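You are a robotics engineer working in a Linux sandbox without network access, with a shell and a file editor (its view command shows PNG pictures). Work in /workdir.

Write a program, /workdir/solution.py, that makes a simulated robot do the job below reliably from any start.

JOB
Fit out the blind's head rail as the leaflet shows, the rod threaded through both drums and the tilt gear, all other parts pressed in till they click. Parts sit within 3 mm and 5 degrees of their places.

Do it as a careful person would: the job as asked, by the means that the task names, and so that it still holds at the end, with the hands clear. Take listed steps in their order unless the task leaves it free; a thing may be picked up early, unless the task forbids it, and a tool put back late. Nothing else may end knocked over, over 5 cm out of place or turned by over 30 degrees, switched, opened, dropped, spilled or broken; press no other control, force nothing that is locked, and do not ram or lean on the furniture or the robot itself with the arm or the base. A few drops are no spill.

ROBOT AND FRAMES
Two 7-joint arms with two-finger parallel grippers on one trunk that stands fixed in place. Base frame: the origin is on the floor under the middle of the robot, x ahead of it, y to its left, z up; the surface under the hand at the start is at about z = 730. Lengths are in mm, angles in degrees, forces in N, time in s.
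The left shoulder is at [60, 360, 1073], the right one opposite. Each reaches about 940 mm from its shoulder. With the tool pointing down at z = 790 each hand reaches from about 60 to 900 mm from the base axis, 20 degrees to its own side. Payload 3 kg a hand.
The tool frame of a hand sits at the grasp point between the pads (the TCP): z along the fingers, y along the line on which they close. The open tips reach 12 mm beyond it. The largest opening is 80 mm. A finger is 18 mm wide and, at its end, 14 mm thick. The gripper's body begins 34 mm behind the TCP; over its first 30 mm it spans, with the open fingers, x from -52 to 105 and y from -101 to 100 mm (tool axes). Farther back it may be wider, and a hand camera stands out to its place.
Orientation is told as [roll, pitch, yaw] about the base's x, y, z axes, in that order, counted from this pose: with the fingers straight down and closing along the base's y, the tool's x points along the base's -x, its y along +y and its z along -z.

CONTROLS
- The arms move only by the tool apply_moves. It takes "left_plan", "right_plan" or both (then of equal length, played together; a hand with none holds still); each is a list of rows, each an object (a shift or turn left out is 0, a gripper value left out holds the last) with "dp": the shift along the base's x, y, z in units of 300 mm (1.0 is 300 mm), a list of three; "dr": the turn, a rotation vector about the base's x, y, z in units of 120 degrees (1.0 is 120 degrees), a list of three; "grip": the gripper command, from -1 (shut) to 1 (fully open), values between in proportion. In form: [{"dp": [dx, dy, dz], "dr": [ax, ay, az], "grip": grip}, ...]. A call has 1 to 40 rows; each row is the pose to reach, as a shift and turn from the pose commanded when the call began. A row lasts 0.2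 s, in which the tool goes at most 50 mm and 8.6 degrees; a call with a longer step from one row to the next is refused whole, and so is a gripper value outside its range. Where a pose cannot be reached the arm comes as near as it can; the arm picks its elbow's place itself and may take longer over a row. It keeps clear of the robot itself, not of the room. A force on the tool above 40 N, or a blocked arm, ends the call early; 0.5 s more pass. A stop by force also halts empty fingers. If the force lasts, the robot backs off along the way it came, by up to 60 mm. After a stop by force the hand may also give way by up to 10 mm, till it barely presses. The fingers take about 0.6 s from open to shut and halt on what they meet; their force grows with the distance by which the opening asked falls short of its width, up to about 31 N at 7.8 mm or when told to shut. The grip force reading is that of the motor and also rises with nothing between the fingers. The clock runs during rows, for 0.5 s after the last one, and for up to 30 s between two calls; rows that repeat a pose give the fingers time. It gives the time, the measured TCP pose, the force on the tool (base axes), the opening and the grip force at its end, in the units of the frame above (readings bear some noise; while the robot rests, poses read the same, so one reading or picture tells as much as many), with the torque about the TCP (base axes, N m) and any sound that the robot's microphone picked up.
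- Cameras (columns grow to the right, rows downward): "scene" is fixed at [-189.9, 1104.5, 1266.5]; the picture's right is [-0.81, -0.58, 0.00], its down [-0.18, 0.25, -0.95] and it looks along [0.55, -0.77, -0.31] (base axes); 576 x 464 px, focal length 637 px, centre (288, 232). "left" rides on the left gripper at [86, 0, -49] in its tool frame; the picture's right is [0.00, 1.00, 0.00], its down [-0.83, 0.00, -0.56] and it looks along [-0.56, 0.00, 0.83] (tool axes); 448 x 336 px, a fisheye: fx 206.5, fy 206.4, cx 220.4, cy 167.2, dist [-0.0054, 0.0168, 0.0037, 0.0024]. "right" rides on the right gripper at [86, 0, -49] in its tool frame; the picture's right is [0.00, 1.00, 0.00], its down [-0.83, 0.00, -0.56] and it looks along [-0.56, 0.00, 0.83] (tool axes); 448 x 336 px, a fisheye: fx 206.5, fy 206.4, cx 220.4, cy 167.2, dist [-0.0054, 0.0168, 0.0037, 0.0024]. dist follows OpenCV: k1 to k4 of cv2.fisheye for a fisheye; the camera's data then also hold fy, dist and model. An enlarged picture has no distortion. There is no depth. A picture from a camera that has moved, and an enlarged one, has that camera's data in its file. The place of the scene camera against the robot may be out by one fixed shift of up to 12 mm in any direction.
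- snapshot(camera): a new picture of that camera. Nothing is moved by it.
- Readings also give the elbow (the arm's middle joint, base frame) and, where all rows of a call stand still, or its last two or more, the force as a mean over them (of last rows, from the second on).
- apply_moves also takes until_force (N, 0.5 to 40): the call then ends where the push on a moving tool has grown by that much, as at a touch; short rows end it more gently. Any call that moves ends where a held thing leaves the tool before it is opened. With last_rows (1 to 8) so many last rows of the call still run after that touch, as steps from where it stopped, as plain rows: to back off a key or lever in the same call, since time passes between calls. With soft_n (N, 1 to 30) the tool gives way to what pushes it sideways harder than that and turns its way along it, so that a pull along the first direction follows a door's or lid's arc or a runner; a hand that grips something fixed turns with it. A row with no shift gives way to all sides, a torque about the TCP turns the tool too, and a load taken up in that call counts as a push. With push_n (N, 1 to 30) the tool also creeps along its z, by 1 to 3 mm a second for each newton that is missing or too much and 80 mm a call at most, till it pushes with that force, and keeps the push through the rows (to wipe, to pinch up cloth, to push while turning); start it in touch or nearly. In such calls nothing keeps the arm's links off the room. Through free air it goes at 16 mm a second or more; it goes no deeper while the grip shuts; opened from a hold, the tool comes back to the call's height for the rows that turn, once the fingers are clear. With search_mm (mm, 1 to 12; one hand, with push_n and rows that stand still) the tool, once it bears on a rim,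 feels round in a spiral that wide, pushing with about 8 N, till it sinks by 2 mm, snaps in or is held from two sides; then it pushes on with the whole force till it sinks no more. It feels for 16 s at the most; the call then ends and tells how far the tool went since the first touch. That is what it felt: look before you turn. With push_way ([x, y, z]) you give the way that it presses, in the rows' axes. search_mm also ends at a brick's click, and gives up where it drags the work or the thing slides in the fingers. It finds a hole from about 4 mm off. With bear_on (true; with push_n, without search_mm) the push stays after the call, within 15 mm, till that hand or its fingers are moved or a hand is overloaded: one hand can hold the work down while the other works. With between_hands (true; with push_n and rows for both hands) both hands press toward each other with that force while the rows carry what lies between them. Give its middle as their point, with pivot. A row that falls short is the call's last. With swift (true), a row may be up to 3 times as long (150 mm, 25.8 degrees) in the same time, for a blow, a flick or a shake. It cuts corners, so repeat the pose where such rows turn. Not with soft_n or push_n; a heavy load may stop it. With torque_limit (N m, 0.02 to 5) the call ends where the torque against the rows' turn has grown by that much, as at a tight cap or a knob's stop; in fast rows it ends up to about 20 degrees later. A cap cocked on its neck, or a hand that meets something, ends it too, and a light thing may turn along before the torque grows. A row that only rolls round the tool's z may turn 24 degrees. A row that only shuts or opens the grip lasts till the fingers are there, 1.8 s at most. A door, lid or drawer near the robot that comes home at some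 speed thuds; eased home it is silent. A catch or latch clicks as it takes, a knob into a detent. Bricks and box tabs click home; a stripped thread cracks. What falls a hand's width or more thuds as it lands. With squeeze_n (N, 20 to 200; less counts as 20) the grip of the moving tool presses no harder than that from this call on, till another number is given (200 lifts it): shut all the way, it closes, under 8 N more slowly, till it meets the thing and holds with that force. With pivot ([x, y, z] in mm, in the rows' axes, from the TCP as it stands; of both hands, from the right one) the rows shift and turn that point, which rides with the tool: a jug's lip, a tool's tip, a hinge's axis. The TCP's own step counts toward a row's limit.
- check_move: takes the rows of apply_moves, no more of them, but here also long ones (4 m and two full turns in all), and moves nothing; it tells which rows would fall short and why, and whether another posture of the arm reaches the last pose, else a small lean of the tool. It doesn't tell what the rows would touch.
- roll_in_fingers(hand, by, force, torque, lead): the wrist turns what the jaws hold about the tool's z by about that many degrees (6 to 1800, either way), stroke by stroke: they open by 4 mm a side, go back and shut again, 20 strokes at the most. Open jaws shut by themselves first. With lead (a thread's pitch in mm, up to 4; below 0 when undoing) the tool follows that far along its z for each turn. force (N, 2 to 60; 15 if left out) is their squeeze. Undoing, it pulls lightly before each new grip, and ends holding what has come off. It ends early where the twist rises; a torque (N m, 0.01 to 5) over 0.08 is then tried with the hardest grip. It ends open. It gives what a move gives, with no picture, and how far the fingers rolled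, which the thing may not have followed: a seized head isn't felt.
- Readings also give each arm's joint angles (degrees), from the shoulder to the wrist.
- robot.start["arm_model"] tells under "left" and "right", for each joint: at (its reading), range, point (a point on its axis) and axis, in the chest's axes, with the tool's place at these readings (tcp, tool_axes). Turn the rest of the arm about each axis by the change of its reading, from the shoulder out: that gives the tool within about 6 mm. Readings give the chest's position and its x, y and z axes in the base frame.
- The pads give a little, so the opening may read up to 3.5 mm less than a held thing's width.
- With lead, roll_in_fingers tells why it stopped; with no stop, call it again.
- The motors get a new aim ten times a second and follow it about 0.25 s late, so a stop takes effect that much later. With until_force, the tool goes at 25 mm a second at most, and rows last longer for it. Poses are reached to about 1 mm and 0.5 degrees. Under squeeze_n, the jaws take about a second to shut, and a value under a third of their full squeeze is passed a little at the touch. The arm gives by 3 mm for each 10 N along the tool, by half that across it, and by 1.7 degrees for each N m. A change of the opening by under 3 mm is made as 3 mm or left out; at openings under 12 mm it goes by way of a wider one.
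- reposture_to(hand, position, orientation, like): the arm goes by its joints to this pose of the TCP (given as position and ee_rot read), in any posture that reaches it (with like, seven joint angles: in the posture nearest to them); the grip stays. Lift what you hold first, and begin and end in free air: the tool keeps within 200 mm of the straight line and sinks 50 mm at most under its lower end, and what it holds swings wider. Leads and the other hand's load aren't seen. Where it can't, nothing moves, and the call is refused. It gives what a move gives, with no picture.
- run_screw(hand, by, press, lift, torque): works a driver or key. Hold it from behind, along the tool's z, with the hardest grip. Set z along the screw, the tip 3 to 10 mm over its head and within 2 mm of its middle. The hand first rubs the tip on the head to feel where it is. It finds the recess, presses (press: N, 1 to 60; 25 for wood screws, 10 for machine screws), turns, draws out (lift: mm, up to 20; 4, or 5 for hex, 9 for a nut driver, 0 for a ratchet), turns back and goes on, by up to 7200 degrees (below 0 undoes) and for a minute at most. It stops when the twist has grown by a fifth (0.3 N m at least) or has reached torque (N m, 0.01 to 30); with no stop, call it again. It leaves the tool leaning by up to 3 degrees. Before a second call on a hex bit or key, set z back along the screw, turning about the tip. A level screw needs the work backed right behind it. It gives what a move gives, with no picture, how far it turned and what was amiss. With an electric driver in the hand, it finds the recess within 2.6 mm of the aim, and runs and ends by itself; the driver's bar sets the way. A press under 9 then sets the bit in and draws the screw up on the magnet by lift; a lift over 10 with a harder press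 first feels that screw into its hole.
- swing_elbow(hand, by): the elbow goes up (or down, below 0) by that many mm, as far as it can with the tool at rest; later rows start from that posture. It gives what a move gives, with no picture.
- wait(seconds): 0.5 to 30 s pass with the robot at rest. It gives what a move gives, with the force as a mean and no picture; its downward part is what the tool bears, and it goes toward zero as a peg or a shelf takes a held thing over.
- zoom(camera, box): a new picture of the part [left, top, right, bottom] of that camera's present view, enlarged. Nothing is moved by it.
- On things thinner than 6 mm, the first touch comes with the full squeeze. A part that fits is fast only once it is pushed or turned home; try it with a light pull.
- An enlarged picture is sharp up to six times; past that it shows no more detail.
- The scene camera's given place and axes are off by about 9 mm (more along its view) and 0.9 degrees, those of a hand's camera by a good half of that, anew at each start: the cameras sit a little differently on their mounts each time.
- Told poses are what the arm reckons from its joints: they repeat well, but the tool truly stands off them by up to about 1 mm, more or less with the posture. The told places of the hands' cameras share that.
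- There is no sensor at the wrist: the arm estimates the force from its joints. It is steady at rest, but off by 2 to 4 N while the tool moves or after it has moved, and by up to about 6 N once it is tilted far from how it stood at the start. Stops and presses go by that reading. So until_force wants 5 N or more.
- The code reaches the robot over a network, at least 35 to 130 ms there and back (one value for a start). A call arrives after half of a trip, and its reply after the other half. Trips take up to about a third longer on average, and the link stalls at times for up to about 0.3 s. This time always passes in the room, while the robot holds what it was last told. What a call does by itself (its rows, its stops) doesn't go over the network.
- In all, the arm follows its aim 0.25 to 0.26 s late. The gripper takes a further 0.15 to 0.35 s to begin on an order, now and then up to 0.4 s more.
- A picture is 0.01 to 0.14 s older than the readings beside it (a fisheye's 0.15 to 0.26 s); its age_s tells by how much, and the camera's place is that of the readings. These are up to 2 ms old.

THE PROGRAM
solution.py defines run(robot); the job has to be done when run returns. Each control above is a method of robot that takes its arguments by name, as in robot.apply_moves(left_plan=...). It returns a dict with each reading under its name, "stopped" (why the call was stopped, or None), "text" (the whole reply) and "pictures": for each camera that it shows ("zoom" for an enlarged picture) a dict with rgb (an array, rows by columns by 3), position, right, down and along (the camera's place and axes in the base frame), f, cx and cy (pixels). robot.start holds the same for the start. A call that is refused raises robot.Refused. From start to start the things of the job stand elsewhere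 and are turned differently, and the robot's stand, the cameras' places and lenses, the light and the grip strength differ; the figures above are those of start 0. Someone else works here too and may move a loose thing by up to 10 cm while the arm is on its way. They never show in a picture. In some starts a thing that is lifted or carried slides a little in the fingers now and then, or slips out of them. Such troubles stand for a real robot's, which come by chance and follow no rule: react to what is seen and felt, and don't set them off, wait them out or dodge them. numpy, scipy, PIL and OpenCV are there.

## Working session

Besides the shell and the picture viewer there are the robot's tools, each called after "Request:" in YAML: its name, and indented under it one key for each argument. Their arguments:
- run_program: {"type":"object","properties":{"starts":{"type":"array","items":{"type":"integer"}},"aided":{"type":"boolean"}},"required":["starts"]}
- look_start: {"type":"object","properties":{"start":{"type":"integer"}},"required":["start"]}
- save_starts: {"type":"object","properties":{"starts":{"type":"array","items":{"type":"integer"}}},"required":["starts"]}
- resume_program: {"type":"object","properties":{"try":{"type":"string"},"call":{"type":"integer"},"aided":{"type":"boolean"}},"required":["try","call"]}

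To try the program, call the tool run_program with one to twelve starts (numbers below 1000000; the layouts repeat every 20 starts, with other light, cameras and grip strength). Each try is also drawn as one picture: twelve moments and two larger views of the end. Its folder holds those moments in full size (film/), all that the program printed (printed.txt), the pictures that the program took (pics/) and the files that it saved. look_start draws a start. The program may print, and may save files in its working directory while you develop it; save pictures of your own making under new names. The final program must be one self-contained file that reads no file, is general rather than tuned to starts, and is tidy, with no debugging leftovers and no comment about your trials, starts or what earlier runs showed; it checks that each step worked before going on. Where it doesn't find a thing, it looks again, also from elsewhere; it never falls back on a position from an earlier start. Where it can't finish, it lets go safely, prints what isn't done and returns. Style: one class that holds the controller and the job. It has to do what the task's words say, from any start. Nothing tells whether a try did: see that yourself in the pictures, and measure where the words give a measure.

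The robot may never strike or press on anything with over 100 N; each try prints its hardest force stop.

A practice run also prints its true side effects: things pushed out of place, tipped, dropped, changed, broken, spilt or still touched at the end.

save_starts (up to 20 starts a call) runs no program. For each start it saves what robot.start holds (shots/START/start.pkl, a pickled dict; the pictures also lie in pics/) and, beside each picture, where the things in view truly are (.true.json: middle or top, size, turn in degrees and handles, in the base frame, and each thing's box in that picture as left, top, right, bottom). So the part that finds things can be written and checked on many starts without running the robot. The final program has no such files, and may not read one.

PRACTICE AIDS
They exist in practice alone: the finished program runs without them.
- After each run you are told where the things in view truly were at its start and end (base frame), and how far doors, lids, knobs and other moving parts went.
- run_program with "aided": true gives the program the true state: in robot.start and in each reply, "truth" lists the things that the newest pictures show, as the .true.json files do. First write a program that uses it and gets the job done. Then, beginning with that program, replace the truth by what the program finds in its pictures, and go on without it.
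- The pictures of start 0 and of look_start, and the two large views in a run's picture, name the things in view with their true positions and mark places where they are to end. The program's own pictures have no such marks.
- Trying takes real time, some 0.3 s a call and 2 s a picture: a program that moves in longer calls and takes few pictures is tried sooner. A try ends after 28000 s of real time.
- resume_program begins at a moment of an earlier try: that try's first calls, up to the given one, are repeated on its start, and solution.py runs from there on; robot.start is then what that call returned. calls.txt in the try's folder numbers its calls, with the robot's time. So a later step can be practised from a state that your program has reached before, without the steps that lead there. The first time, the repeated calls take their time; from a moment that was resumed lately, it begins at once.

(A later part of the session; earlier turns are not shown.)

```bash
cd /workdir; cat dev/src/40_grips.py dev/src/42_arms.py dev/src/45_plans.py
```

```text
# ---------------------------------------------------------------- the hands

HANDS = ('left', 'right')
SIDE = {'left': 1, 'right': -1}
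DOWN = np.diag([-1.0, 1.0, -1.0, 1.0])
CAMERA_AT = np.array([86.0, 0.0, -49.0])
CAMERA_DIP = 55.8
ROOMY = 255.0
CLEAR_Z = BOARD_Z + 70
OVER_RAIL_Z = BOARD_Z + 57
IN_RAIL_Z = BOARD_Z + 32
GUARD = 12.0
FEED = 20.0
PRESS = 29.0


def shoulder(hand):
    return np.array([60.0, 360.0 * SIDE[hand], 1073.0])


def gripper(tool, opening):
    """The fingers and the palm of a hand as things."""
    fingers = [make_thing(SHAPES['finger'], tool @ pose(turn=(0, 0, yaw)) @ pose((0, opening / 2, 0))) for yaw in (0, 180)]
    return fingers + [make_thing(SHAPES['palm'], tool)]


def raised(tool, held=None):
    """The pose straight over this one at which the hand and what it holds clear all that is on the board."""
    things = gripper(tool, 80) + [make_thing(SHAPES['camera'], tool)]
    if held:
        things.append(make_thing(held.part.shape, tool @ held.pose))
    lowest = min(carry(thing.pose, thing.shape.corners)[:, 2].min() for thing in things)
    return shifted(tool, (0, 0, max(CLEAR_Z - lowest, 0)))


def wrist_of(hand, tool):
    """Where the wrist joint is expected: behind the tool and off its axis, toward the elbow."""
    behind = carry(tool, (0, 0, -207))
    elbow = shoulder(hand) + (behind - shoulder(hand)) * (0.35, 0.35, 0) + (0, 0, 230)
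    aside = np.cross(tool[:3, 2], np.cross(elbow - behind, tool[:3, 2]))
    return behind + 88 * aside / max(length(aside), 1e-6)


def room_for(hand, tool, opening, things):
    """How far a hand in that pose keeps from the things."""
    parts = [*gripper(tool, opening), make_thing(SHAPES['camera'], tool)]
    points = np.vstack([carry(part.pose, part.shape.skin) for part in parts])
    return min(clearance(points, things), clearance(wrist_of(hand, tool)[None], things, 75) - 60)


def yaw_and_lean(hand, tool):
    """A tool's turn as a yaw from the middle of the wrist's range, that middle, and a lean."""
    axis = np.cross((0, 0, 1), -tool[:3, 2])
    lean = axis / max(length(axis), 1e-9) * angle_between(tool[:3, 2], (0, 0, -1))
    middle = heading(tool[:3, 3] - shoulder(hand)) - 45 * SIDE[hand]
    return (heading((pose(turn=-lean) @ tool @ DOWN)[:, 0]) - middle + 180) % 360 - 180, middle, lean


def eased(hand, tool):
    """The pose moved out till the wrist is not cramped against the shoulder."""
    reach = (wrist_of(hand, tool) - shoulder(hand)) * (1, 1, 0)
    return shifted(tool, reach * max(ROOMY / length(reach) - 1, 0))


def poses_between(hand, first, last, step, turn_step=8.0):
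    """Poses on the straight way to last, turning the way round that the wrist allows."""
    (yaw0, middle0, lean0), (yaw1, middle1, lean1) = yaw_and_lean(hand, first), yaw_and_lean(hand, last)
    start = np.array([*first[:3, 3], *lean0, yaw0 + middle0])
    change = np.array([*last[:3, 3], *lean1, yaw1 + middle1]) - start
    count = int(max(length(change[:3]) / step, (length(change[3:6]) + abs(change[6])) / turn_step)) + 1
    stages = (start + change * k / count for k in range(1, count + 1))
    return [pose(stage[:3], stage[3:6]) @ pose(turn=(0, 0, stage[6])) @ DOWN for stage in stages]


def row_to(origin, target):
    return {'dp': ((target[:3, 3] - origin[:3, 3]) / 300).tolist(), 'dr': (turn_of(target @ inverse(origin)) / 120).tolist()}


def viewing(point, distance, bearing, dip):
    """The tool's pose from which its camera looks at the point along that bearing, down by dip."""
    ahead = carry(pose(turn=(0, 0, bearing)) @ pose(turn=(0, dip, 0)), (distance, 0, 0))
    turn = pose(turn=(0, 0, bearing)) @ pose(turn=(0, dip - CAMERA_DIP, 0)) @ DOWN
    return shifted(turn, point - ahead - carry(turn, CAMERA_AT))


def mount_error(numbers):
    """The shift and turn of a camera on its mount, in the tool's frame."""
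    return pose(CAMERA_AT) @ pose(numbers[:3], numbers[3:6]) @ pose(-CAMERA_AT)



# ---------------------------------------------------------------- the arms' postures
# These functions take many postures at once, as rows of seven joint angles.

LINKS = [(0, 0, 0), (0, 0, 0), (0, 0, 316), (82.5, 0, 0), (-82.5, 0, 384), (0, 0, 0), (-88, 0, 107)]
JOINT_LOWS = np.array([-164, -99, -164, 36, -164, -33, -209])
JOINT_HIGHS = np.array([164, 99, 164, 174, 164, 179, 119])
JOINT_MARGINS = np.array([12, 10, 12, 5, 12, 8, 10])
PLAIN_JOINTS = np.array([10, -22, 5, 148, 3, 54, 13])
EASY = 0.6


def arm_at(hand, joints):
    """The tool's poses, and the places and axes of the joints."""
    tools, points, axes = np.tile(pose(shoulder(hand)), (len(joints), 1, 1)), [], []
    for number, link in enumerate(LINKS):
        axis = (0, 1, 0) if number % 2 else (0, 0, -SIDE[hand])
        tools[:, :3, 3] += tools[:, :3, :3] @ link
        tools[:, :3, :3] = tools[:, :3, :3] @ Rotation.from_rotvec(np.radians(np.outer(joints[:, number], axis))).as_matrix()
        points.append(tools[:, :3, 3].copy())
        axes.append(tools[:, :3, :3] @ axis)
    return tools @ pose((0, 0, 100)), np.stack(points, 1), np.stack(axes, 1)


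def slopes_of(tools, points, axes):
    """How each joint shifts (m) and turns the tool."""
    return np.dstack([np.cross(axes, tools[:, None, :3, 3] - points) / 1000, axes])


def solved(hand, joints, target, rounds=2):
    """The postures that bring the tool to the target with the least change, which is how the robot picks them."""
    for _ in range(rounds):
        tools, points, axes = arm_at(hand, joints)
        turns = Rotation.from_matrix(target[:3, :3] @ tools[:, :3, :3].transpose(0, 2, 1)).as_rotvec()
        errors, slopes = np.hstack([(target[:3, 3] - tools[:, :3, 3]) / 1000, turns]), slopes_of(tools, points, axes)
        steps = slopes @ np.linalg.solve(slopes.transpose(0, 2, 1) @ slopes + 1e-5 * np.eye(6), errors[..., None])
        steps = np.degrees(steps[..., 0])
        joints = joints + steps / np.maximum(np.abs(steps).max(axis=1, keepdims=True) / 30, 1)
    return joints


def leeway(hand, joints, obstacles):
    """How well postures keep off the joints' ends, both shoulders and obstacles: 0 is touching, 1 is ample."""
    _, points, axes = arm_at(hand, joints)
    elbows, wrists = points[:, 3], points[:, 4]
    rooms = list((np.minimum(joints - JOINT_LOWS, JOINT_HIGHS - joints) / JOINT_MARGINS).T)
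    rooms += [(np.linalg.norm(wrists - shoulder(hand) - side * axes[:, 1], axis=1) - 165) / 15 for side in (-60, 60)]
    rooms.append((np.linalg.norm(wrists - shoulder(hand) * (1, -1, 1), axis=1) - 290) / 25)
    rooms += [(depths(thing.shape, carry(inverse(thing.pose), places)).min(axis=1) - radius) / 25
              for thing in obstacles for places, radius in ((elbows, 112), (wrists, 90))]
    return np.minimum(np.min(rooms, axis=0), 1)


def rehearse(hand, joints, corners, obstacles):
    """Where postures end as the tool goes through these poses, and their least leeway on the way."""
    track = []
    for first, last in zip(corners, corners[1:]):
        for place in poses_between(hand, first, last, 70, 14):
            joints = solved(hand, joints, place)
            track.append(joints)
    return joints, leeway(hand, np.vstack(track), obstacles).reshape(len(track), -1).min(axis=0)


def most_leeway(hand, corners, obstacles):
    """The leeway with which the best of many postures takes the tool through these poses."""
    start = corners[0]
    bearing, roll = -SIDE[hand] * heading(start[:3, 3] - shoulder(hand)), SIDE[hand] * yaw_and_lean(hand, start)[0] - 45
    seeds = [(bearing + swing, 25, -swing, 135, twist, 35, roll - twist) for swing in range(-75, 76, 25) for twist in (0, -60, 60)]
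    joints = solved(hand, np.array(seeds), start, rounds=14)
    there = np.abs(arm_at(hand, joints)[0] - start).max(axis=(1, 2)) < 0.1
    return np.where(there, rehearse(hand, joints, [start, *corners], obstacles)[1], -np.inf).max()


def best_swing(hand, joints, corners, obstacles):
    """The postures, a short step apart, by which an arm should swing round its tool at rest in the first pose
    before it goes through the others. A plain posture is preferred, and no swing most of all.
    """
    chain, steps = [np.vstack([joints, joints])], np.outer((1, -1), np.ones(7))
    for _ in range(18):
        idle = np.linalg.svd(slopes_of(*arm_at(hand, chain[-1])))[0][..., -1]
        steps = 8 * idle * np.sign(np.sum(idle * steps, axis=1, keepdims=True)) / np.abs(idle).max(axis=1, keepdims=True)
        chain.append(solved(hand, chain[-1] + steps, corners[0]))
    rooms = leeway(hand, np.vstack(chain), obstacles).reshape(-1, 2)
    ends, least = rehearse(hand, np.vstack(chain), corners, obstacles)
    scores = (least - np.abs(ends[:, [2, 4]]).sum(axis=1) / 400).reshape(-1, 2)
    scores[np.minimum.accumulate(rooms) < min(rooms[0, 0], 0.4) - 0.1] = -np.inf
    scores[0] += 0.2
    count, side = np.unravel_index(scores.argmax(), scores.shape)
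    return [postures[side] for postures in chain[count:0:-3]][::-1]

# ---------------------------------------------------------------- planning grasps

GRIP_SITES = {  # for putting a part into the rail: the axis that the fingers close along, x and z of the TCP
    'lock': [(1, 0, 22), (1, 8, 22)],
    'gear': [(1, 0, 41), (1, 0, 47), (1, 0, 52)],
    'plug': [(1, 0, 47), (1, 0, 53), (0, 0, 51.5)],
    'cradle': [(1, 6, 24), (1, 14, 36)],
    'drum': [(1, 0, 20), (1, 0, 25)],
    'brace': [(1, 0, 45), (1, 0, 52)],
}
MOST_LEAN = 63
APPROACH = 55
RELEASE = 7
FIRST_GRIP_Y = -27
LAST_GRIP_Y = -138
ROD_GRIP_HEIGHT = 7.0
DRUM_MOUTHS = (-120, 70)
GEAR_MOUTH = 163
SWINGS = [(0, 0, 0), (0, 0, 0), (0, 0, 0.4), (0, 0, -0.4), (0, 0.5, 0), (0, -0.5, 0), (0, 0, 0.8), (0, 0, -0.8)]


def make_grip(shape, axis, place, cost):
    """A way to hold a thing: the tool's pose in the thing's frame, and the width between the pads."""
    return SimpleNamespace(pose=place, width=(shape.high - shape.low)[axis], cost=cost)


def seating_grips(kind):
    """The grips from above with which a part can go into the rail."""
    return [make_grip(SHAPES[kind], axis, pose((x, 0, z), (0, 0, yaw + 90 * (axis == 0))) @ pose(turn=(0, lean, 0)) @ DOWN,
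                      0.25 * rank + abs(lean) / (30 if axis else 12))
            for rank, (axis, offset, z) in enumerate(GRIP_SITES[kind])
            for x in {offset, -offset} for yaw in (0, 180) for lean in (0, -12, 12, -24, 24)]


def rod_grip(y, height=ROD_GRIP_HEIGHT):
    """The grip across the rod, with the camera looking toward its leading end."""
    return make_grip(SHAPES['rod'], 0, pose((0, y, height), (0, 0, 90)) @ DOWN, 0)


def turning_grips(part, turn):
    """Grips that keep off the ground both as the part lies and once it has that turn."""
    shape, ups, grips = part.shape, np.array([part.pose[2, :3], turn[2, :3]]), []
    grounds = (shape.corners @ ups.T).min(axis=0)
    pad = box(np.linspace(-8, 8, 7), (0,), np.linspace(-4.5, 11, 7))
    for axis in np.flatnonzero(np.abs(ups).max(axis=0) < 0.6):
        closing, first, second = np.roll(np.eye(3), -axis, axis=0)
        width = (shape.high - shape.low)[axis]
        hand = np.vstack([carry(thing.pose, thing.shape.corners) for thing in gripper(np.eye(4), width + 10)])
        sites = shape.middle + shift_grid(33, 3)[:, :2] @ [first, second]
        for angle, sign in itertools.product(range(0, 360, 5), (1, -1)):
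            frame = pose(turn=closing * angle)
            frame[:3, :3] = frame[:3, :3] @ np.transpose([sign * first, sign * closing, np.cross(first, closing)])
            if np.max(ups @ frame[:3, 2]) > -np.cos(np.radians(MOST_LEAN)):
                continue
            free = sites[np.all(sites @ ups.T + (carry(frame, hand) @ ups.T).min(axis=0) > grounds + 2.5, axis=1)]
            touched = (free[:, None] + carry(frame, pad)).reshape(-1, 3)
            contact = np.min([(depths(shape, touched + side * closing * (width / 2 - 2)).min(axis=1) < 0).reshape(len(free), len(pad))
                              .mean(axis=1) for side in (1, -1)], axis=0)
            costs = 0.6 * (1 - contact) + np.linalg.norm(free + 3 * frame[:3, 2] - shape.middle, axis=1) / 50
            while np.any(contact > 0.18):
                best = np.where(contact > 0.18, costs, np.inf).argmin()
                grips.append(make_grip(shape, axis, shifted(frame, free[best]), costs[best]))
                contact[np.linalg.norm(free - free[best], axis=1) < 13] = 0
    return grips


def effort(hand, tool):
    """What speaks against a pose of a hand; infinite where it is out of the question."""
    lean, yaw = angle_between(tool[:3, 2], (0, 0, -1)), yaw_and_lean(hand, tool)[0]
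    reach = wrist_of(hand, tool) - shoulder(hand)
    cramp = ROOMY - length(reach[:2])
    strain = max(abs(yaw) / 150, (length(reach) - 450) / 260, cramp / 68, 0)
    if lean > MOST_LEAN or strain > 1:
        return np.inf
    return (lean / 70) ** 2 + ((yaw - 45 * SIDE[hand]) / 280) ** 2 + strain ** 3 + max(cramp - 25, 0) / 40


def room_to_take(hand, tool, width, things):
    """The most room that a hand has on its way in to a grip, and the opening that gives it."""
    best = (-np.inf, None)
    for opening in (width + 14, width + 10, width + 6):
        room = room_for(hand, tool, opening, things)
        if room > max(best[0], 0):
            room = min(room, *(room_for(hand, tool @ pose((0, 0, -back)), opening, things) for back in (20, APPROACH)))
        if room < best[0] or room < -5:
            break
        best = room, opening
    return best


def transfers(part, grips, goals, others, least=2.0):
    """The ways to carry a part to one of the goals without touching the others, the best first.

    A goal is a pose of the part and its cost.
    """
    queue, count, takes = [], itertools.count(), {}
    for grip, hand in itertools.product(grips, HANDS):
        queue.append((grip.cost + effort(hand, part.pose @ grip.pose), next(count), hand, grip, None))
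    heapq.heapify(queue)
    while queue and queue[0][0] < np.inf:
        cost, _, hand, grip, goal = heapq.heappop(queue)
        if goal is None:
            room, takes[hand, id(grip)] = room_to_take(hand, part.pose @ grip.pose, grip.width, [*others, part])
            for place, extra in goals if room >= least else ():
                extra += effort(hand, place @ grip.pose) + 0.4 * max(4.5 - room, 0)
                heapq.heappush(queue, (cost + extra, next(count), hand, grip, place))
        elif room_for(hand, goal @ grip.pose, grip.width + RELEASE, others) > 1.2:
            yield SimpleNamespace(part=part, hand=hand, grip=grip, opening=takes[hand, id(grip)], goal=goal)


def path_of(way):
    """The poses that the hand goes through in a transfer, from over the part on."""
    held, back = SimpleNamespace(part=way.part, pose=inverse(way.grip.pose)), pose((0, 0, -APPROACH))
    take, put = way.part.pose @ way.grip.pose, way.goal @ way.grip.pose
    return [raised(take @ back), take @ back, take, raised(take, held), raised(put, held), put, put @ back, raised(put @ back)]


def free_spots(board, things, near, number=4):
    """Spots on the board with room for a hand all round, those near the given point first."""
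    grid = carry(board.pose, box(np.arange(-110, 111, 10), np.arange(-350, 351, 10), (0,)))
    things = [thing for thing in things if thing.name not in ('board', 'table')]
    rooms = np.array([clearance(spot + box((0,), (0,), (6, 21, 40)), things, 75) for spot in grid])
    costs = np.where(rooms > 38, (75 - rooms) / 30 + np.linalg.norm(grid - near, axis=1) / 700, np.inf)
    spots = []
    while len(spots) < number and costs.min() < np.inf:
        spots.append((grid[costs.argmin()], costs.min()))
        costs[np.linalg.norm(grid - spots[-1][0], axis=1) < 90] = np.inf
    return spots


def stands_on(shape, turn, spots):
    """Goals that lay a thing with that turn, at any yaw, on one of the spots."""
    return [(resting(shape, pose(turn=(0, 0, yaw)) @ turn, spot, BOARD_Z), cost + 0.1 * (yaw % 180 > 0))
            for spot, cost in spots for yaw in range(0, 360, 30)]


def better_turns(part):
    """How a part may be laid down on its way to standing: upright, else on the faces that it can be tipped onto."""
    flats = [pose(turn=turn) for turn in ((90, 0, 0), (-90, 0, 0), (0, 90, 0), (0, -90, 0), (180, 0, 0))]
    if part.name == 'drum':
        return [np.eye(4), max(flats[:2], key=lambda flat: flat[2, :3] @ part.pose[2, :3])]
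    return [np.eye(4)] + sorted(flats, key=lambda flat: 2 * (flat[2, 2] < -0.5) - flat[2, :3] @ part.pose[2, :3])
```

```bash
cd /workdir; cat dev/src/50_job.py
```

```text
# ---------------------------------------------------------------- the controller and the job

class RailFitter:
    """Finds the parts and fits them into the rail in the leaflet's order."""

    def __init__(self, robot):
        self.robot = robot
        self.readings = robot.start
        self.clicks = 0
        self.mounts = {hand: np.eye(4) for hand in HANDS}
        self.casts = {hand: np.zeros(2) for hand in HANDS}
        self.lenses = {}
        self.board = self.rail = self.rests = self.table = None
        self.fixtures, self.loose, self.fitted = [], [], []
        self.held = self.placed = self.lost = None
        self.steps = list(STEPS)
        self.mishaps = 0

    # ---- moving

    def tool(self, hand):
        turn = Rotation.from_euler('xyz', self.readings[f'{hand}_ee_rot'], degrees=True).as_rotvec(degrees=True)
        return pose(self.readings[f'{hand}_position'], turn) @ DOWN

    def opening(self, hand):
        return self.readings[f'{hand}_opening']

    def holds(self, hand):
        """What that hand holds, if anything."""
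        return self.held if self.held and self.held.hand == hand else None

    def obstacles(self):
        """The tall things that a whole arm has to keep off."""
        return [thing for thing in self.fixtures if thing.name in ('leaflet', 'table')]

    def play(self, plans, **options):
        """Plays rows on one or both arms; tells whether they ran to their end."""
        count = max(len(rows) for rows in plans.values())
        plans = {f'{hand}_plan': rows + rows[-1:] * (count - len(rows)) for hand, rows in plans.items()}
        self.readings = self.robot.apply_moves(**plans, **options)
        heard = [line for line in self.readings['text'].splitlines() if line.startswith('heard')]
        self.clicks += any('snap' in line or 'click' in line for line in heard)
        return not self.readings['stopped'] and 'out of reach' not in self.readings['text']

    def follow(self, ways, step=45.0, opening=None, **options):
        """Moves each hand through its poses, straight from one to the next; tells whether all arrived."""
        pending = {}
        for hand, targets in ways.items():
            pending[hand] = []
            for first, last in zip([self.tool(hand), *targets], targets):
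                pending[hand] += poses_between(hand, first, last, step) + [last]
        grip = {} if opening is None else {'grip': min(opening / 40 - 1, 1.0)}
        while pending:
            plans = {hand: [{**row_to(self.tool(hand), place), **grip} for place in places[:40]] for hand, places in pending.items()}
            if not self.play(plans, **options):
                return False
            pending = {hand: places[40:] for hand, places in pending.items() if places[40:]}
        return True

    def move(self, hand, *targets, **options):
        """A move through free air, which has to succeed."""
        if self.follow({hand: list(targets)}, **options):
            return
        if self.readings['stopped'] or length(self.tool(hand)[:3, 3] - targets[-1][:3, 3]) > 2:
            raise RuntimeError(f'the {hand} hand was stopped: {self.readings["stopped"] or "out of reach"}')

    def trim(self, hand, target):
        """Takes out what a move has left of its error."""
        for _ in range(3):
            error = inverse(self.tool(hand)) @ target
            if length(error[:3, 3]) < 0.35 and length(turn_of(error)) < 0.2:
                return
            self.move(hand, target)

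    def set_opening(self, hand, opening):
        for _ in range(2):
            self.play({hand: [{'grip': min(opening / 40 - 1, 1.0)}] * 2})
            if opening == 0 or abs(self.opening(hand) - opening) < 2:
                return

    def route(self, hand, last):
        """Poses that lead a hand over all things to the last pose, round the leaflet if need be."""
        first = self.tool(hand)
        ends = [raised(end, self.holds(hand)) for end in (first, last)]
        tall = [thing for thing in self.fixtures if thing.name == 'leaflet']
        for retreat in (0, 60, 130):
            corners = [shifted(end, (-retreat, 0, retreat / 2)) for end in ends]
            straight = poses_between(hand, *corners, 90, 32)
            way = [raised(place, self.holds(hand)) for place in straight]
            if all(room_for(hand, place, 80, tall) > 10 for place in way[:-1]):
                break
        lift = max(high[2, 3] - low[2, 3] for high, low in zip(way, straight))
        way = [ends[0], *(shifted(corner, (0, 0, lift)) for corner in corners), ends[1], last]
        return [place for before, place in zip([first, *way], way) if not np.allclose(before, place, atol=1e-3)] or [last]

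    def attempt(self, control, **arguments):
        """Uses a control that the robot may refuse; tells whether it ran to its end."""
        try:
            self.readings = control(**arguments)
        except self.robot.Refused:
            return False
        return not self.readings['stopped']

    def reposture(self, hand, tool, joints):
        """Goes to a pose by the joints, in the posture nearest to these; tells whether it could."""
        turn = Rotation.from_matrix((tool @ DOWN)[:3, :3]).as_euler('xyz', degrees=True)
        return self.attempt(self.robot.reposture_to, hand=hand, position=tool[:3, 3].tolist(), orientation=turn.tolist(),
                            like=joints.tolist())

    def rehearsed(self, hand, corners):
        """The arm's posture after its tool would have gone through these poses, and its least leeway on the way."""
        joints, least = rehearse(hand, np.array([self.readings[f'{hand}_joint angles']]), [self.tool(hand), *corners], self.obstacles())
        return joints, least[0]

    def ready_for(self, hand, corners):
        """Lifts a hand and swings its arm round it, if that eases the way through these poses."""
        high = shifted(raised(self.tool(hand), self.holds(hand)), (0, 0, 20))
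        postures = best_swing(hand, self.rehearsed(hand, [high])[0], [high, *corners], self.obstacles())
        if postures:
            self.follow({hand: [high]})
        if not all(self.reposture(hand, high, posture) for posture in postures):
            _, points, _ = arm_at(hand, np.array([self.readings[f'{hand}_joint angles'], postures[-1]]))
            self.attempt(self.robot.swing_elbow, hand=hand, by=float(points[1, 3, 2] - points[0, 3, 2]))

    def glide(self, hand, target, onward=(), **options):
        """Moves a hand over all things to the target, where it takes on a posture that suits the poses to come."""
        self.ready_for(hand, self.route(hand, target))
        if self.rehearsed(hand, self.route(hand, target))[1] < -0.3 and not self.holds(hand):
            self.follow({hand: [shifted(raised(self.tool(hand)), (0, 0, 50))]})
            self.reposture(hand, pose((450, 250 * SIDE[hand], 1030)) @ DOWN, PLAIN_JOINTS)
            self.ready_for(hand, self.route(hand, target))
        self.move(hand, *self.route(hand, target), **options)
        if onward:
            self.ready_for(hand, [target, *onward])
            if length(self.tool(hand)[:3, 3] - target[:3, 3]) > 5:
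                self.move(hand, target)

    def park(self, hand):
        """Puts an idle hand out of the other's way, short of the wall."""
        wall = carry(self.board.pose, (0, WALL_Y, 0))[1]
        place = pose((580, max(510 * SIDE[hand], wall + 150), 1040)) @ DOWN
        if length(self.tool(hand)[:3, 3] - place[:3, 3]) > 20 and not self.holds(hand):
            self.glide(hand, place)

    def travel(self, hand, target, onward=(), **options):
        self.park(HANDS[1 - HANDS.index(hand)])
        self.glide(hand, target, onward, **options)

    def look_at(self, hand, point, distance, bearing, dip):
        """Puts a hand's camera where it sees the point along that bearing, down by dip."""
        tool = eased(hand, viewing(point, distance, bearing, dip))
        if not np.allclose(self.tool(hand), tool, atol=1.5) or length(turn_of(inverse(tool) @ self.tool(hand))) > 2:
            self.travel(hand, tool, opening=80)

    # ---- looking

    def view_of(self, hand, picture):
        """A picture with its camera's true pose, and the hand's own fingers as what may hide things."""
        eye, tool = pose(picture['position']), self.tool(hand)
        eye[:3, :3] = Rotation.from_matrix(np.transpose([picture[axis] for axis in ('right', 'down', 'along')])).as_matrix()
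        rgb = np.asarray(picture['rgb'], np.uint8)
        return SimpleNamespace(
            rgb=rgb, tensor=edge_tensor(rgb), cast=self.casts[hand], colours={}, tool=tool,
            eye=tool @ self.mounts[hand] @ inverse(tool) @ eye, lens=picture.get('dist'),
            centre=np.array([picture['cx'], picture['cy']]) - 0.5, focal=(picture['f'], picture.get('fy', picture['f'])),
            blinds=[thing for each in HANDS for thing in gripper(self.tool(each), self.opening(each))])

    def snapshot(self, hand):
        self.lenses[hand] = self.view_of(hand, self.robot.snapshot(camera=hand)['pictures'][hand])
        return self.lenses[hand]

    def aimed(self, hand):
        """A hand's last wide view, moved to where its camera is now."""
        wide = self.lenses[hand]
        return SimpleNamespace(**{**vars(wide), 'eye': self.tool(hand) @ inverse(wide.tool) @ wide.eye})

    def sees(self, hand, point):
        return in_frame(self.aimed(hand), project(self.aimed(hand), [point])[0], 8)

    def zoom(self, hand, point, radius):
        """An enlarged view of what lies within the radius round the point."""
        wide = self.aimed(hand)
        size = np.array(wide.rgb.shape[1::-1])
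        half = np.clip(wide.focal[0] * np.arctan(radius / length(point - wide.eye[:3, 3])), 38, 160)
        pixel = np.clip(project(wide, [point])[0], half, size - half)
        frame = [int(value) for value in (*(pixel - half), *(pixel + half))]
        return self.view_of(hand, self.robot.zoom(camera=hand, box=frame)['pictures']['zoom'])

    def around(self, *apart):
        """All things but those named."""
        return [thing for thing in self.fixtures + self.fitted + self.loose if not any(thing is one for one in apart)]

    # ---- getting to know the cameras and the work place

    def overview(self, middle, dip=76):
        """Wide views of both hands from high over the board."""
        tools = {hand: eased(hand, viewing(carry(middle, (10, aside, 385)), 0, heading(middle[:, 0]), dip))
                 for hand, aside in (('left', 270), ('right', -130))}
        for hand in sorted(HANDS, key=lambda hand: SIDE[hand] * (self.tool(hand) - tools[hand])[1, 3]):
            self.glide(hand, tools[hand], opening=80)
        return [self.snapshot(hand) for hand in HANDS]

    def find_board(self):
        """Finds the board, and the cameras' places on their mounts from their own finger pads."""
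        views = []
        for middle in ((420, -50), (540, -110), (420, 70)):
            for hand, view in zip(HANDS, self.overview(pose((*middle, BOARD_Z)), 80)):
                self.casts[hand] = cast_of(view)
                self.mounts[hand] = self.pads_error(view) @ self.mounts[hand]
                views.append(self.snapshot(hand))
            place = board_from(views)
            if place is not None:
                break
        else:
            raise RuntimeError('the work board is not in sight')
        place = refine(SHAPES['board'], place, views, (8, 8, 0, 0, 0, 1), reaches=(14, 10, 6, 4))
        self.board = make_thing(SHAPES['board'], place, 'board')
        self.rail = make_thing(SHAPES['rail'], place @ pose(RAIL_ON_BOARD), 'rail')
        self.rests = make_thing(SHAPES['rests'], place, 'rests')
        self.table = make_thing(SHAPES['table'], place, 'table')
        self.fixtures = [self.board, self.rail, self.rests, self.table]

    @staticmethod
    def pads_error(view):
        """The camera's shift that explains where it sees the open finger pads."""
        view = SimpleNamespace(**{**vars(view), 'blinds': []})
        ray = -CAMERA_AT / length(CAMERA_AT)
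        shifts = shift_grid(18, 0.7) @ [np.cross(ray, (0, 1, 0)), (0, 1, 0), ray] @ view.tool[:3, :3].T
        places = [view.tool @ pose(depth * ray) for depth in range(-17, 18, 2)]
        places = search(SHAPES['pads'], places, shifts, [view], kind='gear', cell=0.7, keep=5)
        place, score = best_fit(SHAPES['pads'], places, [view], (5, 5, 5, 0, 0, 0), reaches=(2, 1.5, 1))
        return pose(-(inverse(view.tool) @ place)[:3, 3]) if score > 0.4 else np.eye(4)

    def calibrate(self, hand):
        """Measures a camera's mount from its finger pads and from four views of the rail; gives the rail's pose."""
        rail, shape = self.rail.pose, self.rail.shape
        aim = np.array([0, 120.0 * SIDE[hand], 8])
        bearing = heading(carry(rail, aim) - shoulder(hand))
        views = []
        for turn, dip in ((0, 90), (70 * SIDE[hand], 60), (0, 60), (-90 * SIDE[hand], 60)):
            self.look_at(hand, carry(rail, aim), 215, bearing + turn, dip)
            views.append(self.zoom(hand, carry(self.tool(hand), (-25, 0, 80)), 125))

        def seen(index):
            tool, own = views[index].tool, slice(10 + 6 * index, 16 + 6 * index)
            return lambda n: (tool @ inverse(mount_error(n[own]) @ mount_error(n)) @ inverse(tool)
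                              @ rail @ pose(n[6:9], (0, 0, n[9])))

        spread = np.array([0.8] * 3 + [0.4] * 3 + [8, 8, 0.5, 1] + ([0.4] * 3 + [0.1] * 3) * len(views))
        marks, slopes, offsets = aim + box((0,), (-60, 60), (0,)), [], []
        for index, view in enumerate(views):
            places = search(shape, [rail @ pose((0, y, 0)) for y in range(-16, 17, 2)],
                            np.outer(np.arange(-14, 15), rail[:3, 0]), [view], view.blinds, cell=1.0, keep=6)
            place, score = best_fit(shape, places, [view], (3, 3, 1, 0.2, 0.2, 1), reaches=(2.5, 1.5, 1))
            if score > 0.5:
                before = project(view, carry(rail, marks))
                offsets += list((project(view, carry(place, marks)) - before).ravel())
                slopes += list(np.transpose([(project(view, carry(seen(index)(step), marks)) - before).ravel() * 100
                                             for step in np.eye(len(spread)) / 100]))
        if len(offsets) < 8:
            raise RuntimeError('the rail does not show where its jig is')
        slopes = np.array(slopes)
        start = np.linalg.solve(slopes.T @ slopes + np.diag(0.4 / spread ** 2), slopes.T @ offsets)
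        sightings = [(shape, view, seen(index), view.blinds) for index, view in enumerate(views)]
        sightings += [(SHAPES['pads'], view, lambda n, tool=view.tool: tool @ inverse(mount_error(n)), []) for view in views]
        numbers = fit_edges(sightings, spread, (2.5, 2, 1.5, 1, 1), start)
        self.mounts[hand] = mount_error(numbers) @ self.mounts[hand]
        return rail @ pose(numbers[6:9], (0, 0, numbers[9]))

    def prepare(self):
        self.find_board()
        rails = [self.calibrate(hand) for hand in HANDS]
        ends = [carry(rail, (0, 120 * SIDE[hand], 0)) for hand, rail in zip(HANDS, rails)]
        self.rail.pose = pose((*np.mean(ends, axis=0)[:2], BOARD_Z), (0, 0, heading(ends[0] - ends[1]) - 90))
        self.board.pose = self.rests.pose = self.rail.pose @ inverse(pose(RAIL_ON_BOARD))

    def forget(self, part):
        self.loose = [thing for thing in self.loose if thing is not part]

    def missing(self):
        """The kinds of the parts that are still to be fitted and whose places aren't known."""
        return Counter(kind for kind, _ in self.steps) - Counter(part.name for part in self.loose)

    def survey(self, needed):
        """Finds the leaflet and the loose parts, looking again from elsewhere while the needed kind is missing."""
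        stations = [((0, 0, 0), 76, 3), ((-60, 90, -40), 70, 4), ((60, -110, -40), 90, 4)]
        first = self.mishaps // 2 % 3
        for shift, dip, groups in stations[first:] + stations[:first]:
            views = self.overview(self.board.pose @ pose(shift), dip)
            if not any(thing.name == 'leaflet' for thing in self.fixtures):
                place, clearness = leaflet_from(views, self.board)
                if clearness > 0.6:
                    self.fixtures.append(make_thing(SHAPES['leaflet'], place, 'leaflet'))
            self.loose = [part for part in self.loose if colour_share(part.name, part.pose, views, self.around(part)) > 0.2]
            close_ups = {}
            for kind in sorted(self.missing(), key=SEARCH_ORDER.index):
                self.loose += self.find_rod(views) if kind == 'rod' else self.find(kind, views, close_ups, groups)
            if not self.missing() or (groups > 3 and needed not in self.missing()):
                break

    def find_rod(self, views):
        known = self.around(self.rail, self.board, self.table)
        place = rod_from(views, self.board, known)
        if place is None:
            return []
        return [make_thing(SHAPES['rod'], refine(SHAPES['rod'], place, views, (5, 0, 0, 0, 0, 2), known, (8, 5, 4)), 'rod')]

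    def find(self, kind, views, close_ups, groups):
        """The missing parts of a kind, from close-ups of the likely spots in the wide views."""
        count, found = self.missing()[kind], []
        known = self.around(self.rests, self.board, self.table)
        spots = [(spot, groups) for spot in likely_spots(views, kind, self.board, known, count + 4)]
        if self.lost and self.lost.name == kind:
            x, y, _ = carry(inverse(self.rail.pose), middle_of(self.lost))
            in_rail = [(carry(self.rail.pose, (0, y + step, 10)), 4) for step in (0, 50, -50) if abs(x) < 70]
            spots = spots[:1] + in_rail + spots[1:]
        for spot, tried in spots:
            near = next((key for key in close_ups if length(spot - key) < 15), tuple(spot))
            if near not in close_ups:
                close_ups[near] = [self.zoom(hand, spot, 72) for hand in HANDS if self.sees(hand, spot)]
            levels = [z for z, side in ((BOARD_Z, 1), (TABLE_Z, -1)) if side * beyond_edge(self.board, spot) < 40]
            place, score = identify(kind, spot, levels, close_ups[near], self.around(), tried)
            if score > (0.68 if groups < 4 else 0.6):
                found.append((score, make_thing(SHAPES[kind], settle(kind, place, close_ups[near], self.around()), kind)))
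                found.sort(key=lambda pair: -pair[0])
                found = [pair for k, pair in enumerate(found)
                         if all(length(middle_of(pair[1]) - middle_of(other)) > 20 for _, other in found[:k])]
            if sum(score > SURE for score, _ in found) >= count:
                break
        return [part for _, part in found[:count]]
```

```bash
cd /workdir; sed -n 1,260p dev/src/60_steps.py
```

```text
    def register(self, view, point):
        """Moves a view's camera so that the rail and the parts in it show where they belong; gives that move."""
        things = [self.rail, *self.fitted]
        centre = shifted(self.rail.pose, point - self.rail.pose[:3, 3])
        others = [*view.blinds, *self.loose, *([self.load()] if self.held else [])]

        def moved(numbers):
            return centre @ pose(numbers[:3], numbers[3:]) @ inverse(centre)

        sightings = [(thing.shape, view, lambda n, place=thing.pose: moved(n) @ place,
                      others + [other for other in things if other is not thing]) for thing in things]
        move = inverse(moved(fit_edges(sightings, (1.5, 1.5, 0.6, 0.15, 0.15, 0.25), (3, 2, 1.5, 1, 1))))
        view.eye = move @ view.eye
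        view.blinds = [make_thing(thing.shape, move @ thing.pose) for thing in view.blinds]
        return move

    # ---- taking and letting go

    def load(self):
        """The held part where it is now."""
        return make_thing(self.held.part.shape, self.tool(self.held.hand) @ self.held.pose, self.held.part.name)

    def choose(self, ways):
        """The first of these transfers that an arm makes with ease, a later one after mishaps; None if there is none."""
        rated = []
        for way in itertools.islice(ways, 30):
            rated.insert(0, (min(most_leeway(way.hand, path_of(way), self.obstacles()), EASY), way))
            if sum(ease == EASY for ease, _ in rated) >= max(self.mishaps, 1):
                break
        ease, way = max(rated, key=lambda pair: pair[0], default=(0, None))
        return way if ease > 0.1 else None

    def confirm(self, hand, part):
        """Looks from close by whether the part still lies where it was found, and corrects its pose."""
        view, others = self.zoom(hand, middle_of(part), 60), self.around(part)
        places = [part.pose] + search(part.shape, [part.pose], shift_grid(14, 1), [view], others, part.name, cell=1.0)
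        place, score = best_fit(part.shape, places, [view], (1.5,) * 3 + (2,) * 3, others)
        if score < max(0.64 - 0.08 * self.mishaps, 0.45):
            self.forget(part)
            raise RuntimeError('it is no longer where it was found')
        part.pose = settle(part.name, place, [view], others)

    def close_on(self, hand, part, grip):
        """Shuts the fingers; tells whether they then hold the part."""
        self.set_opening(hand, 0)
        if max(grip.width - 6, 3) < self.opening(hand) < grip.width + 2.5:
            self.forget(part)
            self.held = SimpleNamespace(hand=hand, part=part, pose=inverse(grip.pose), width=grip.width)
        return self.held is not None

    def grasp(self, hand, part, grip, opening):
        """Lowers a hand that waits over the part and closes it on it."""
        take = part.pose @ grip.pose
        self.follow({hand: [take @ pose((0, 0, -APPROACH)), take]}, until_force=GUARD)
        if length(self.tool(hand)[:3, 3] - take[:3, 3]) > 2.5 or not self.close_on(hand, part, grip):
            self.forget(part)
            self.withdraw(hand, opening)
            raise RuntimeError('the fingers did not get hold of it')

    def pick(self, way):
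        hand, part = way.hand, way.part
        over, *onward = path_of(way)
        self.travel(hand, over, onward, opening=way.opening)
        self.confirm(hand, part)
        if room_for(hand, part.pose @ way.grip.pose, way.opening, self.around()) < 0.5:
            raise RuntimeError('there is no room to take it')
        self.grasp(hand, part, way.grip, way.opening)
        self.move(hand, raised(self.tool(hand), self.held))

    def carry_over(self, goal):
        """Takes the held part to straight over the goal."""
        put = goal @ inverse(self.held.pose)
        self.travel(self.held.hand, raised(put, self.held), [put])

    def withdraw(self, hand, opening):
        """Opens a hand and draws it back along its fingers."""
        self.set_opening(hand, opening)
        self.held = None
        back = self.tool(hand) @ pose((0, 0, -APPROACH))
        self.move(hand, back, raised(back), step=25)

    def look_in_hand(self, against=None):
        """Measures how the part sits in the fingers; against a point of the rail, if one is given."""
        hand, name, shape = self.held.hand, self.held.part.name, self.held.part.shape
        view = self.zoom(hand, middle_of(self.load()), 55 if against is None else 75)
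        place = self.load().pose if against is None else self.register(view, against) @ self.load().pose
        closing = np.arange(3) == np.abs(self.held.pose[1, :3]).argmax()
        firm = (*np.where(closing, 0.6, 1.0), *np.where(closing, 0.5, 0.2))
        slack = (*np.where(closing, 0.6, 4.0), *np.where(closing, 5.0, 0.3))
        fit, score = best_fit(shape, [place], [view], firm, reaches=(4, 3, 2, 1))
        places = [place]
        if score < SURE:
            turned = [place @ pose(shape.middle, closing * angle) @ pose(-shape.middle) for angle in range(-40, 41, 4)]
            turned = [shifted(one, depth * view.eye[:3, 2]) for one in turned for depth in (-8, 0, 8)]
            shifts = np.outer(np.arange(-18, 18.5), np.cross(view.eye[:3, 2], view.tool[:3, 1]))
            places += search(shape, turned, shifts, [view], view.blinds, name, cell=1.0)
        slid, better = best_fit(shape, places, [view], slack, reaches=(4, 3, 2, 1))
        if better > score + 0.05:
            fit, score = slid, better
        if score < 0.45:
            raise RuntimeError('it does not show between the fingers')
        self.held.pose = inverse(self.tool(hand)) @ (rolled_upright(shape, fit) if name in ROUND and closing[1] else fit)

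    def put_down(self, goal, look=True):
        """Lays the held part down in that pose."""
        hand, part = self.held.hand, self.held.part
        self.carry_over(goal)
        if look:
            self.look_in_hand()
        put = goal @ inverse(self.held.pose)
        self.move(hand, raised(put, self.held))
        self.follow({hand: [shifted(put, (0, 0, 4))]}, until_force=GUARD)
        if not self.readings['stopped']:
            self.follow({hand: [shifted(put, (0, 0, -1.5))]}, step=2, until_force=GUARD)
        part.pose = goal
        self.loose.append(part)
        self.withdraw(hand, self.held.width + RELEASE + 3)

    def rearrange(self, part, near):
        """Moves a part to a free spot, standing if that can be done in one go; tells whether it could."""
        others = self.around(part)
        spots = free_spots(self.board, others, near)
        for turn in better_turns(part):
            way = self.choose(transfers(part, turning_grips(part, turn), stands_on(part.shape, turn, spots), others))
            if way:
                self.pick(way)
                self.put_down(way.goal)
                return True
        return False

    def free_hand(self):
        """Lets go of what is still held after a mishap: back where it came from, a threaded rod where it is."""
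        hand, load = self.held.hand, self.load()
        self.set_opening(hand, 0)
        if load.name == 'rod' and self.is_threaded(load):
            self.loose.append(load)
            self.withdraw(hand, 15)
        elif self.opening(hand) > 3:
            self.put_down(self.held.part.pose, look=False)
        else:
            self.lost = load
            self.withdraw(hand, 0)

    # ---- fitting parts

    def place_in_rail(self, kind, y):
        lift = {'drum': ROD_HEIGHT - SHAPES['drum'].middle[2], 'rod': ROD_HEIGHT}.get(kind, 0)
        return self.rail.pose @ pose((0, y, FLOOR + lift))

    def along_rail(self, thing):
        return carry(inverse(self.rail.pose), middle_of(thing))[1]

    def press(self, hand, force=PRESS):
        """Presses straight down, slowly, till the hand bears that force."""
        borne = max(self.readings[f'{hand}_wrist_force'][2], 0)
        self.follow({hand: [shifted(self.tool(hand), (0, 0, -18))]}, step=1.0, until_force=max(force - borne, GUARD))

    def seat(self, goal):
        """Presses the held part into its place and lets go; once inside it isn't pulled back, which would lift the rail."""
        hand, part, width, clicks = self.held.hand, self.held.part, self.held.width, self.clicks
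        for _ in range(3):
            self.carry_over(goal)
            self.look_in_hand(against=goal[:3, 3])
            put = goal @ inverse(self.held.pose)
            if room_for(hand, put, width + RELEASE, self.around()) < -1:
                raise RuntimeError('it has slid too far in the fingers')
            if self.rehearsed(hand, [put])[1] < 0:
                raise RuntimeError('the arm does not reach its place')
            self.trim(hand, shifted(put, (0, 0, OVER_RAIL_Z - goal[2, 3])))
            self.follow({hand: [shifted(put, (0, 0, 4))]}, until_force=GUARD)
            if self.opening(hand) < width - 6:
                raise RuntimeError('it has slipped out of the fingers')
            if self.load().pose[2, 3] < IN_RAIL_Z:
                break
        else:
            raise RuntimeError('it does not go into the rail')
        self.press(hand)
        self.held = None
        self.placed = SimpleNamespace(part=make_thing(part.shape, goal, part.name), clicks=clicks)
        self.withdraw(hand, width + RELEASE)

    def misfit(self, hand, part):
        """How far a part is seen from its place in the rail: 1 is the most that may pass."""
        view = self.zoom(hand, middle_of(part), 75)
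        self.register(view, middle_of(part))
        others = self.around(part)
        places = [shifted(part.pose, (0, 0, rise)) for rise in (0, 4, 8)]
        place, score = best_fit(part.shape, places, [view], (0.5, 0.5, 3, 2, 2 * (part.name not in ROUND), 1), others, (3, 2, 1, 1))
        if score < 0.45 or colour_share(part.name, place, [view], others) < 0.2:
            return np.inf
        return max(length(carry(place, part.shape.middle) - middle_of(part)) / 2.5,
                   length(turn_of(inverse(part.pose) @ place)) / 4)

    def push_home(self, hand, part, force=PRESS):
        """Presses on a part in the rail with the shut fingertips."""
        top = FLOOR if part.name == 'cradle' else part.shape.high[2]
        tools = [part.pose @ pose((0, 0, top + 3), (0, lean, 0)) @ pose((0, 0, 12), (0, 0, yaw)) @ DOWN
                 for yaw in (0, 90, 180, 270) for lean in (0, -10, 10)]
        tool = min(tools, key=lambda one: effort(hand, one) + abs(one[0, 2]) - 2 * min(room_for(hand, one, 0, self.around()), 2))
        self.travel(hand, raised(tool), [tool], opening=0)
        self.follow({hand: [tool]}, until_force=GUARD)
        self.press(hand, force)
        self.withdraw(hand, 0)

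    def look_over(self, part):
        """Puts the nearer hand's camera over a part in the rail; gives that hand."""
        hand = 'left' if self.along_rail(part) > 50 else 'right'
        self.look_at(hand, carry(self.rail.pose, (0, 110 * SIDE[hand], 20)), 230, heading(self.rail.pose[:, 0]), 70)
        return hand

    def is_home(self, part, may_press):
        """Looks at a fitted part, pressing it home if it stands proud and that is allowed; tells whether it is in place."""
        hand = self.look_over(part)
        misfit = self.misfit(hand, part)
        if 1 < misfit < np.inf and may_press:
            self.push_home(hand, part)
            misfit = self.misfit(hand, part)
        return misfit <= 1

    def loose_part(self, kind):
        """The loose part of that kind that lies farthest to the left, where the rail is filled first."""
        if kind in self.missing():
            self.survey(kind)
        parts = [thing for thing in self.loose if thing.name == kind]
        if not parts:
            raise RuntimeError('it is not in sight')
        return max(parts, key=lambda part: part.pose[1, 3])

    def way_into_rail(self, kind, y):
        """The transfer that takes a part to its place, first standing it up or clearing the way to it if need be."""
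        goal = self.place_in_rail(kind, y)
        goals = [(goal, 0), (goal @ pose(turn=(0, 0, 180)), 0)]
        for _ in range(5):
            part = self.loose_part(kind)
            way = self.choose(transfers(part, seating_grips(kind), goals, self.around(part)))
            if way:
                return way
            nearest = sorted(self.loose, key=lambda thing: length(middle_of(thing) - middle_of(part)))[:3]
            if not any(self.rearrange(thing, goal[:3, 3]) for thing in nearest if thing.name != 'rod'):
                raise RuntimeError('it lies where no hand can take it')
        raise RuntimeError('it could not be stood up')

    def make_fast(self, hand):
        """Checks the part that was just let go in the rail, and presses it on if it hasn't clicked."""
        part, clicks = self.placed.part, self.placed.clicks
        misfit = self.misfit(hand, part)
        for force in (PRESS + 1, PRESS + 4):
            if self.clicks == clicks and (misfit > 1 or part.name != 'drum'):
                self.push_home(hand, part, force)
                misfit = self.misfit(hand, part)
        self.placed = None
        if self.clicks == clicks and misfit > 1:
            self.lost = part
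            raise RuntimeError('it is not home')
        if self.clicks == clicks and part.name != 'drum':
            print(f'{NAMES[part.name]}: it sits in its place, but no click was heard')
        self.fitted.append(part)

    def fit(self, kind, y):
```

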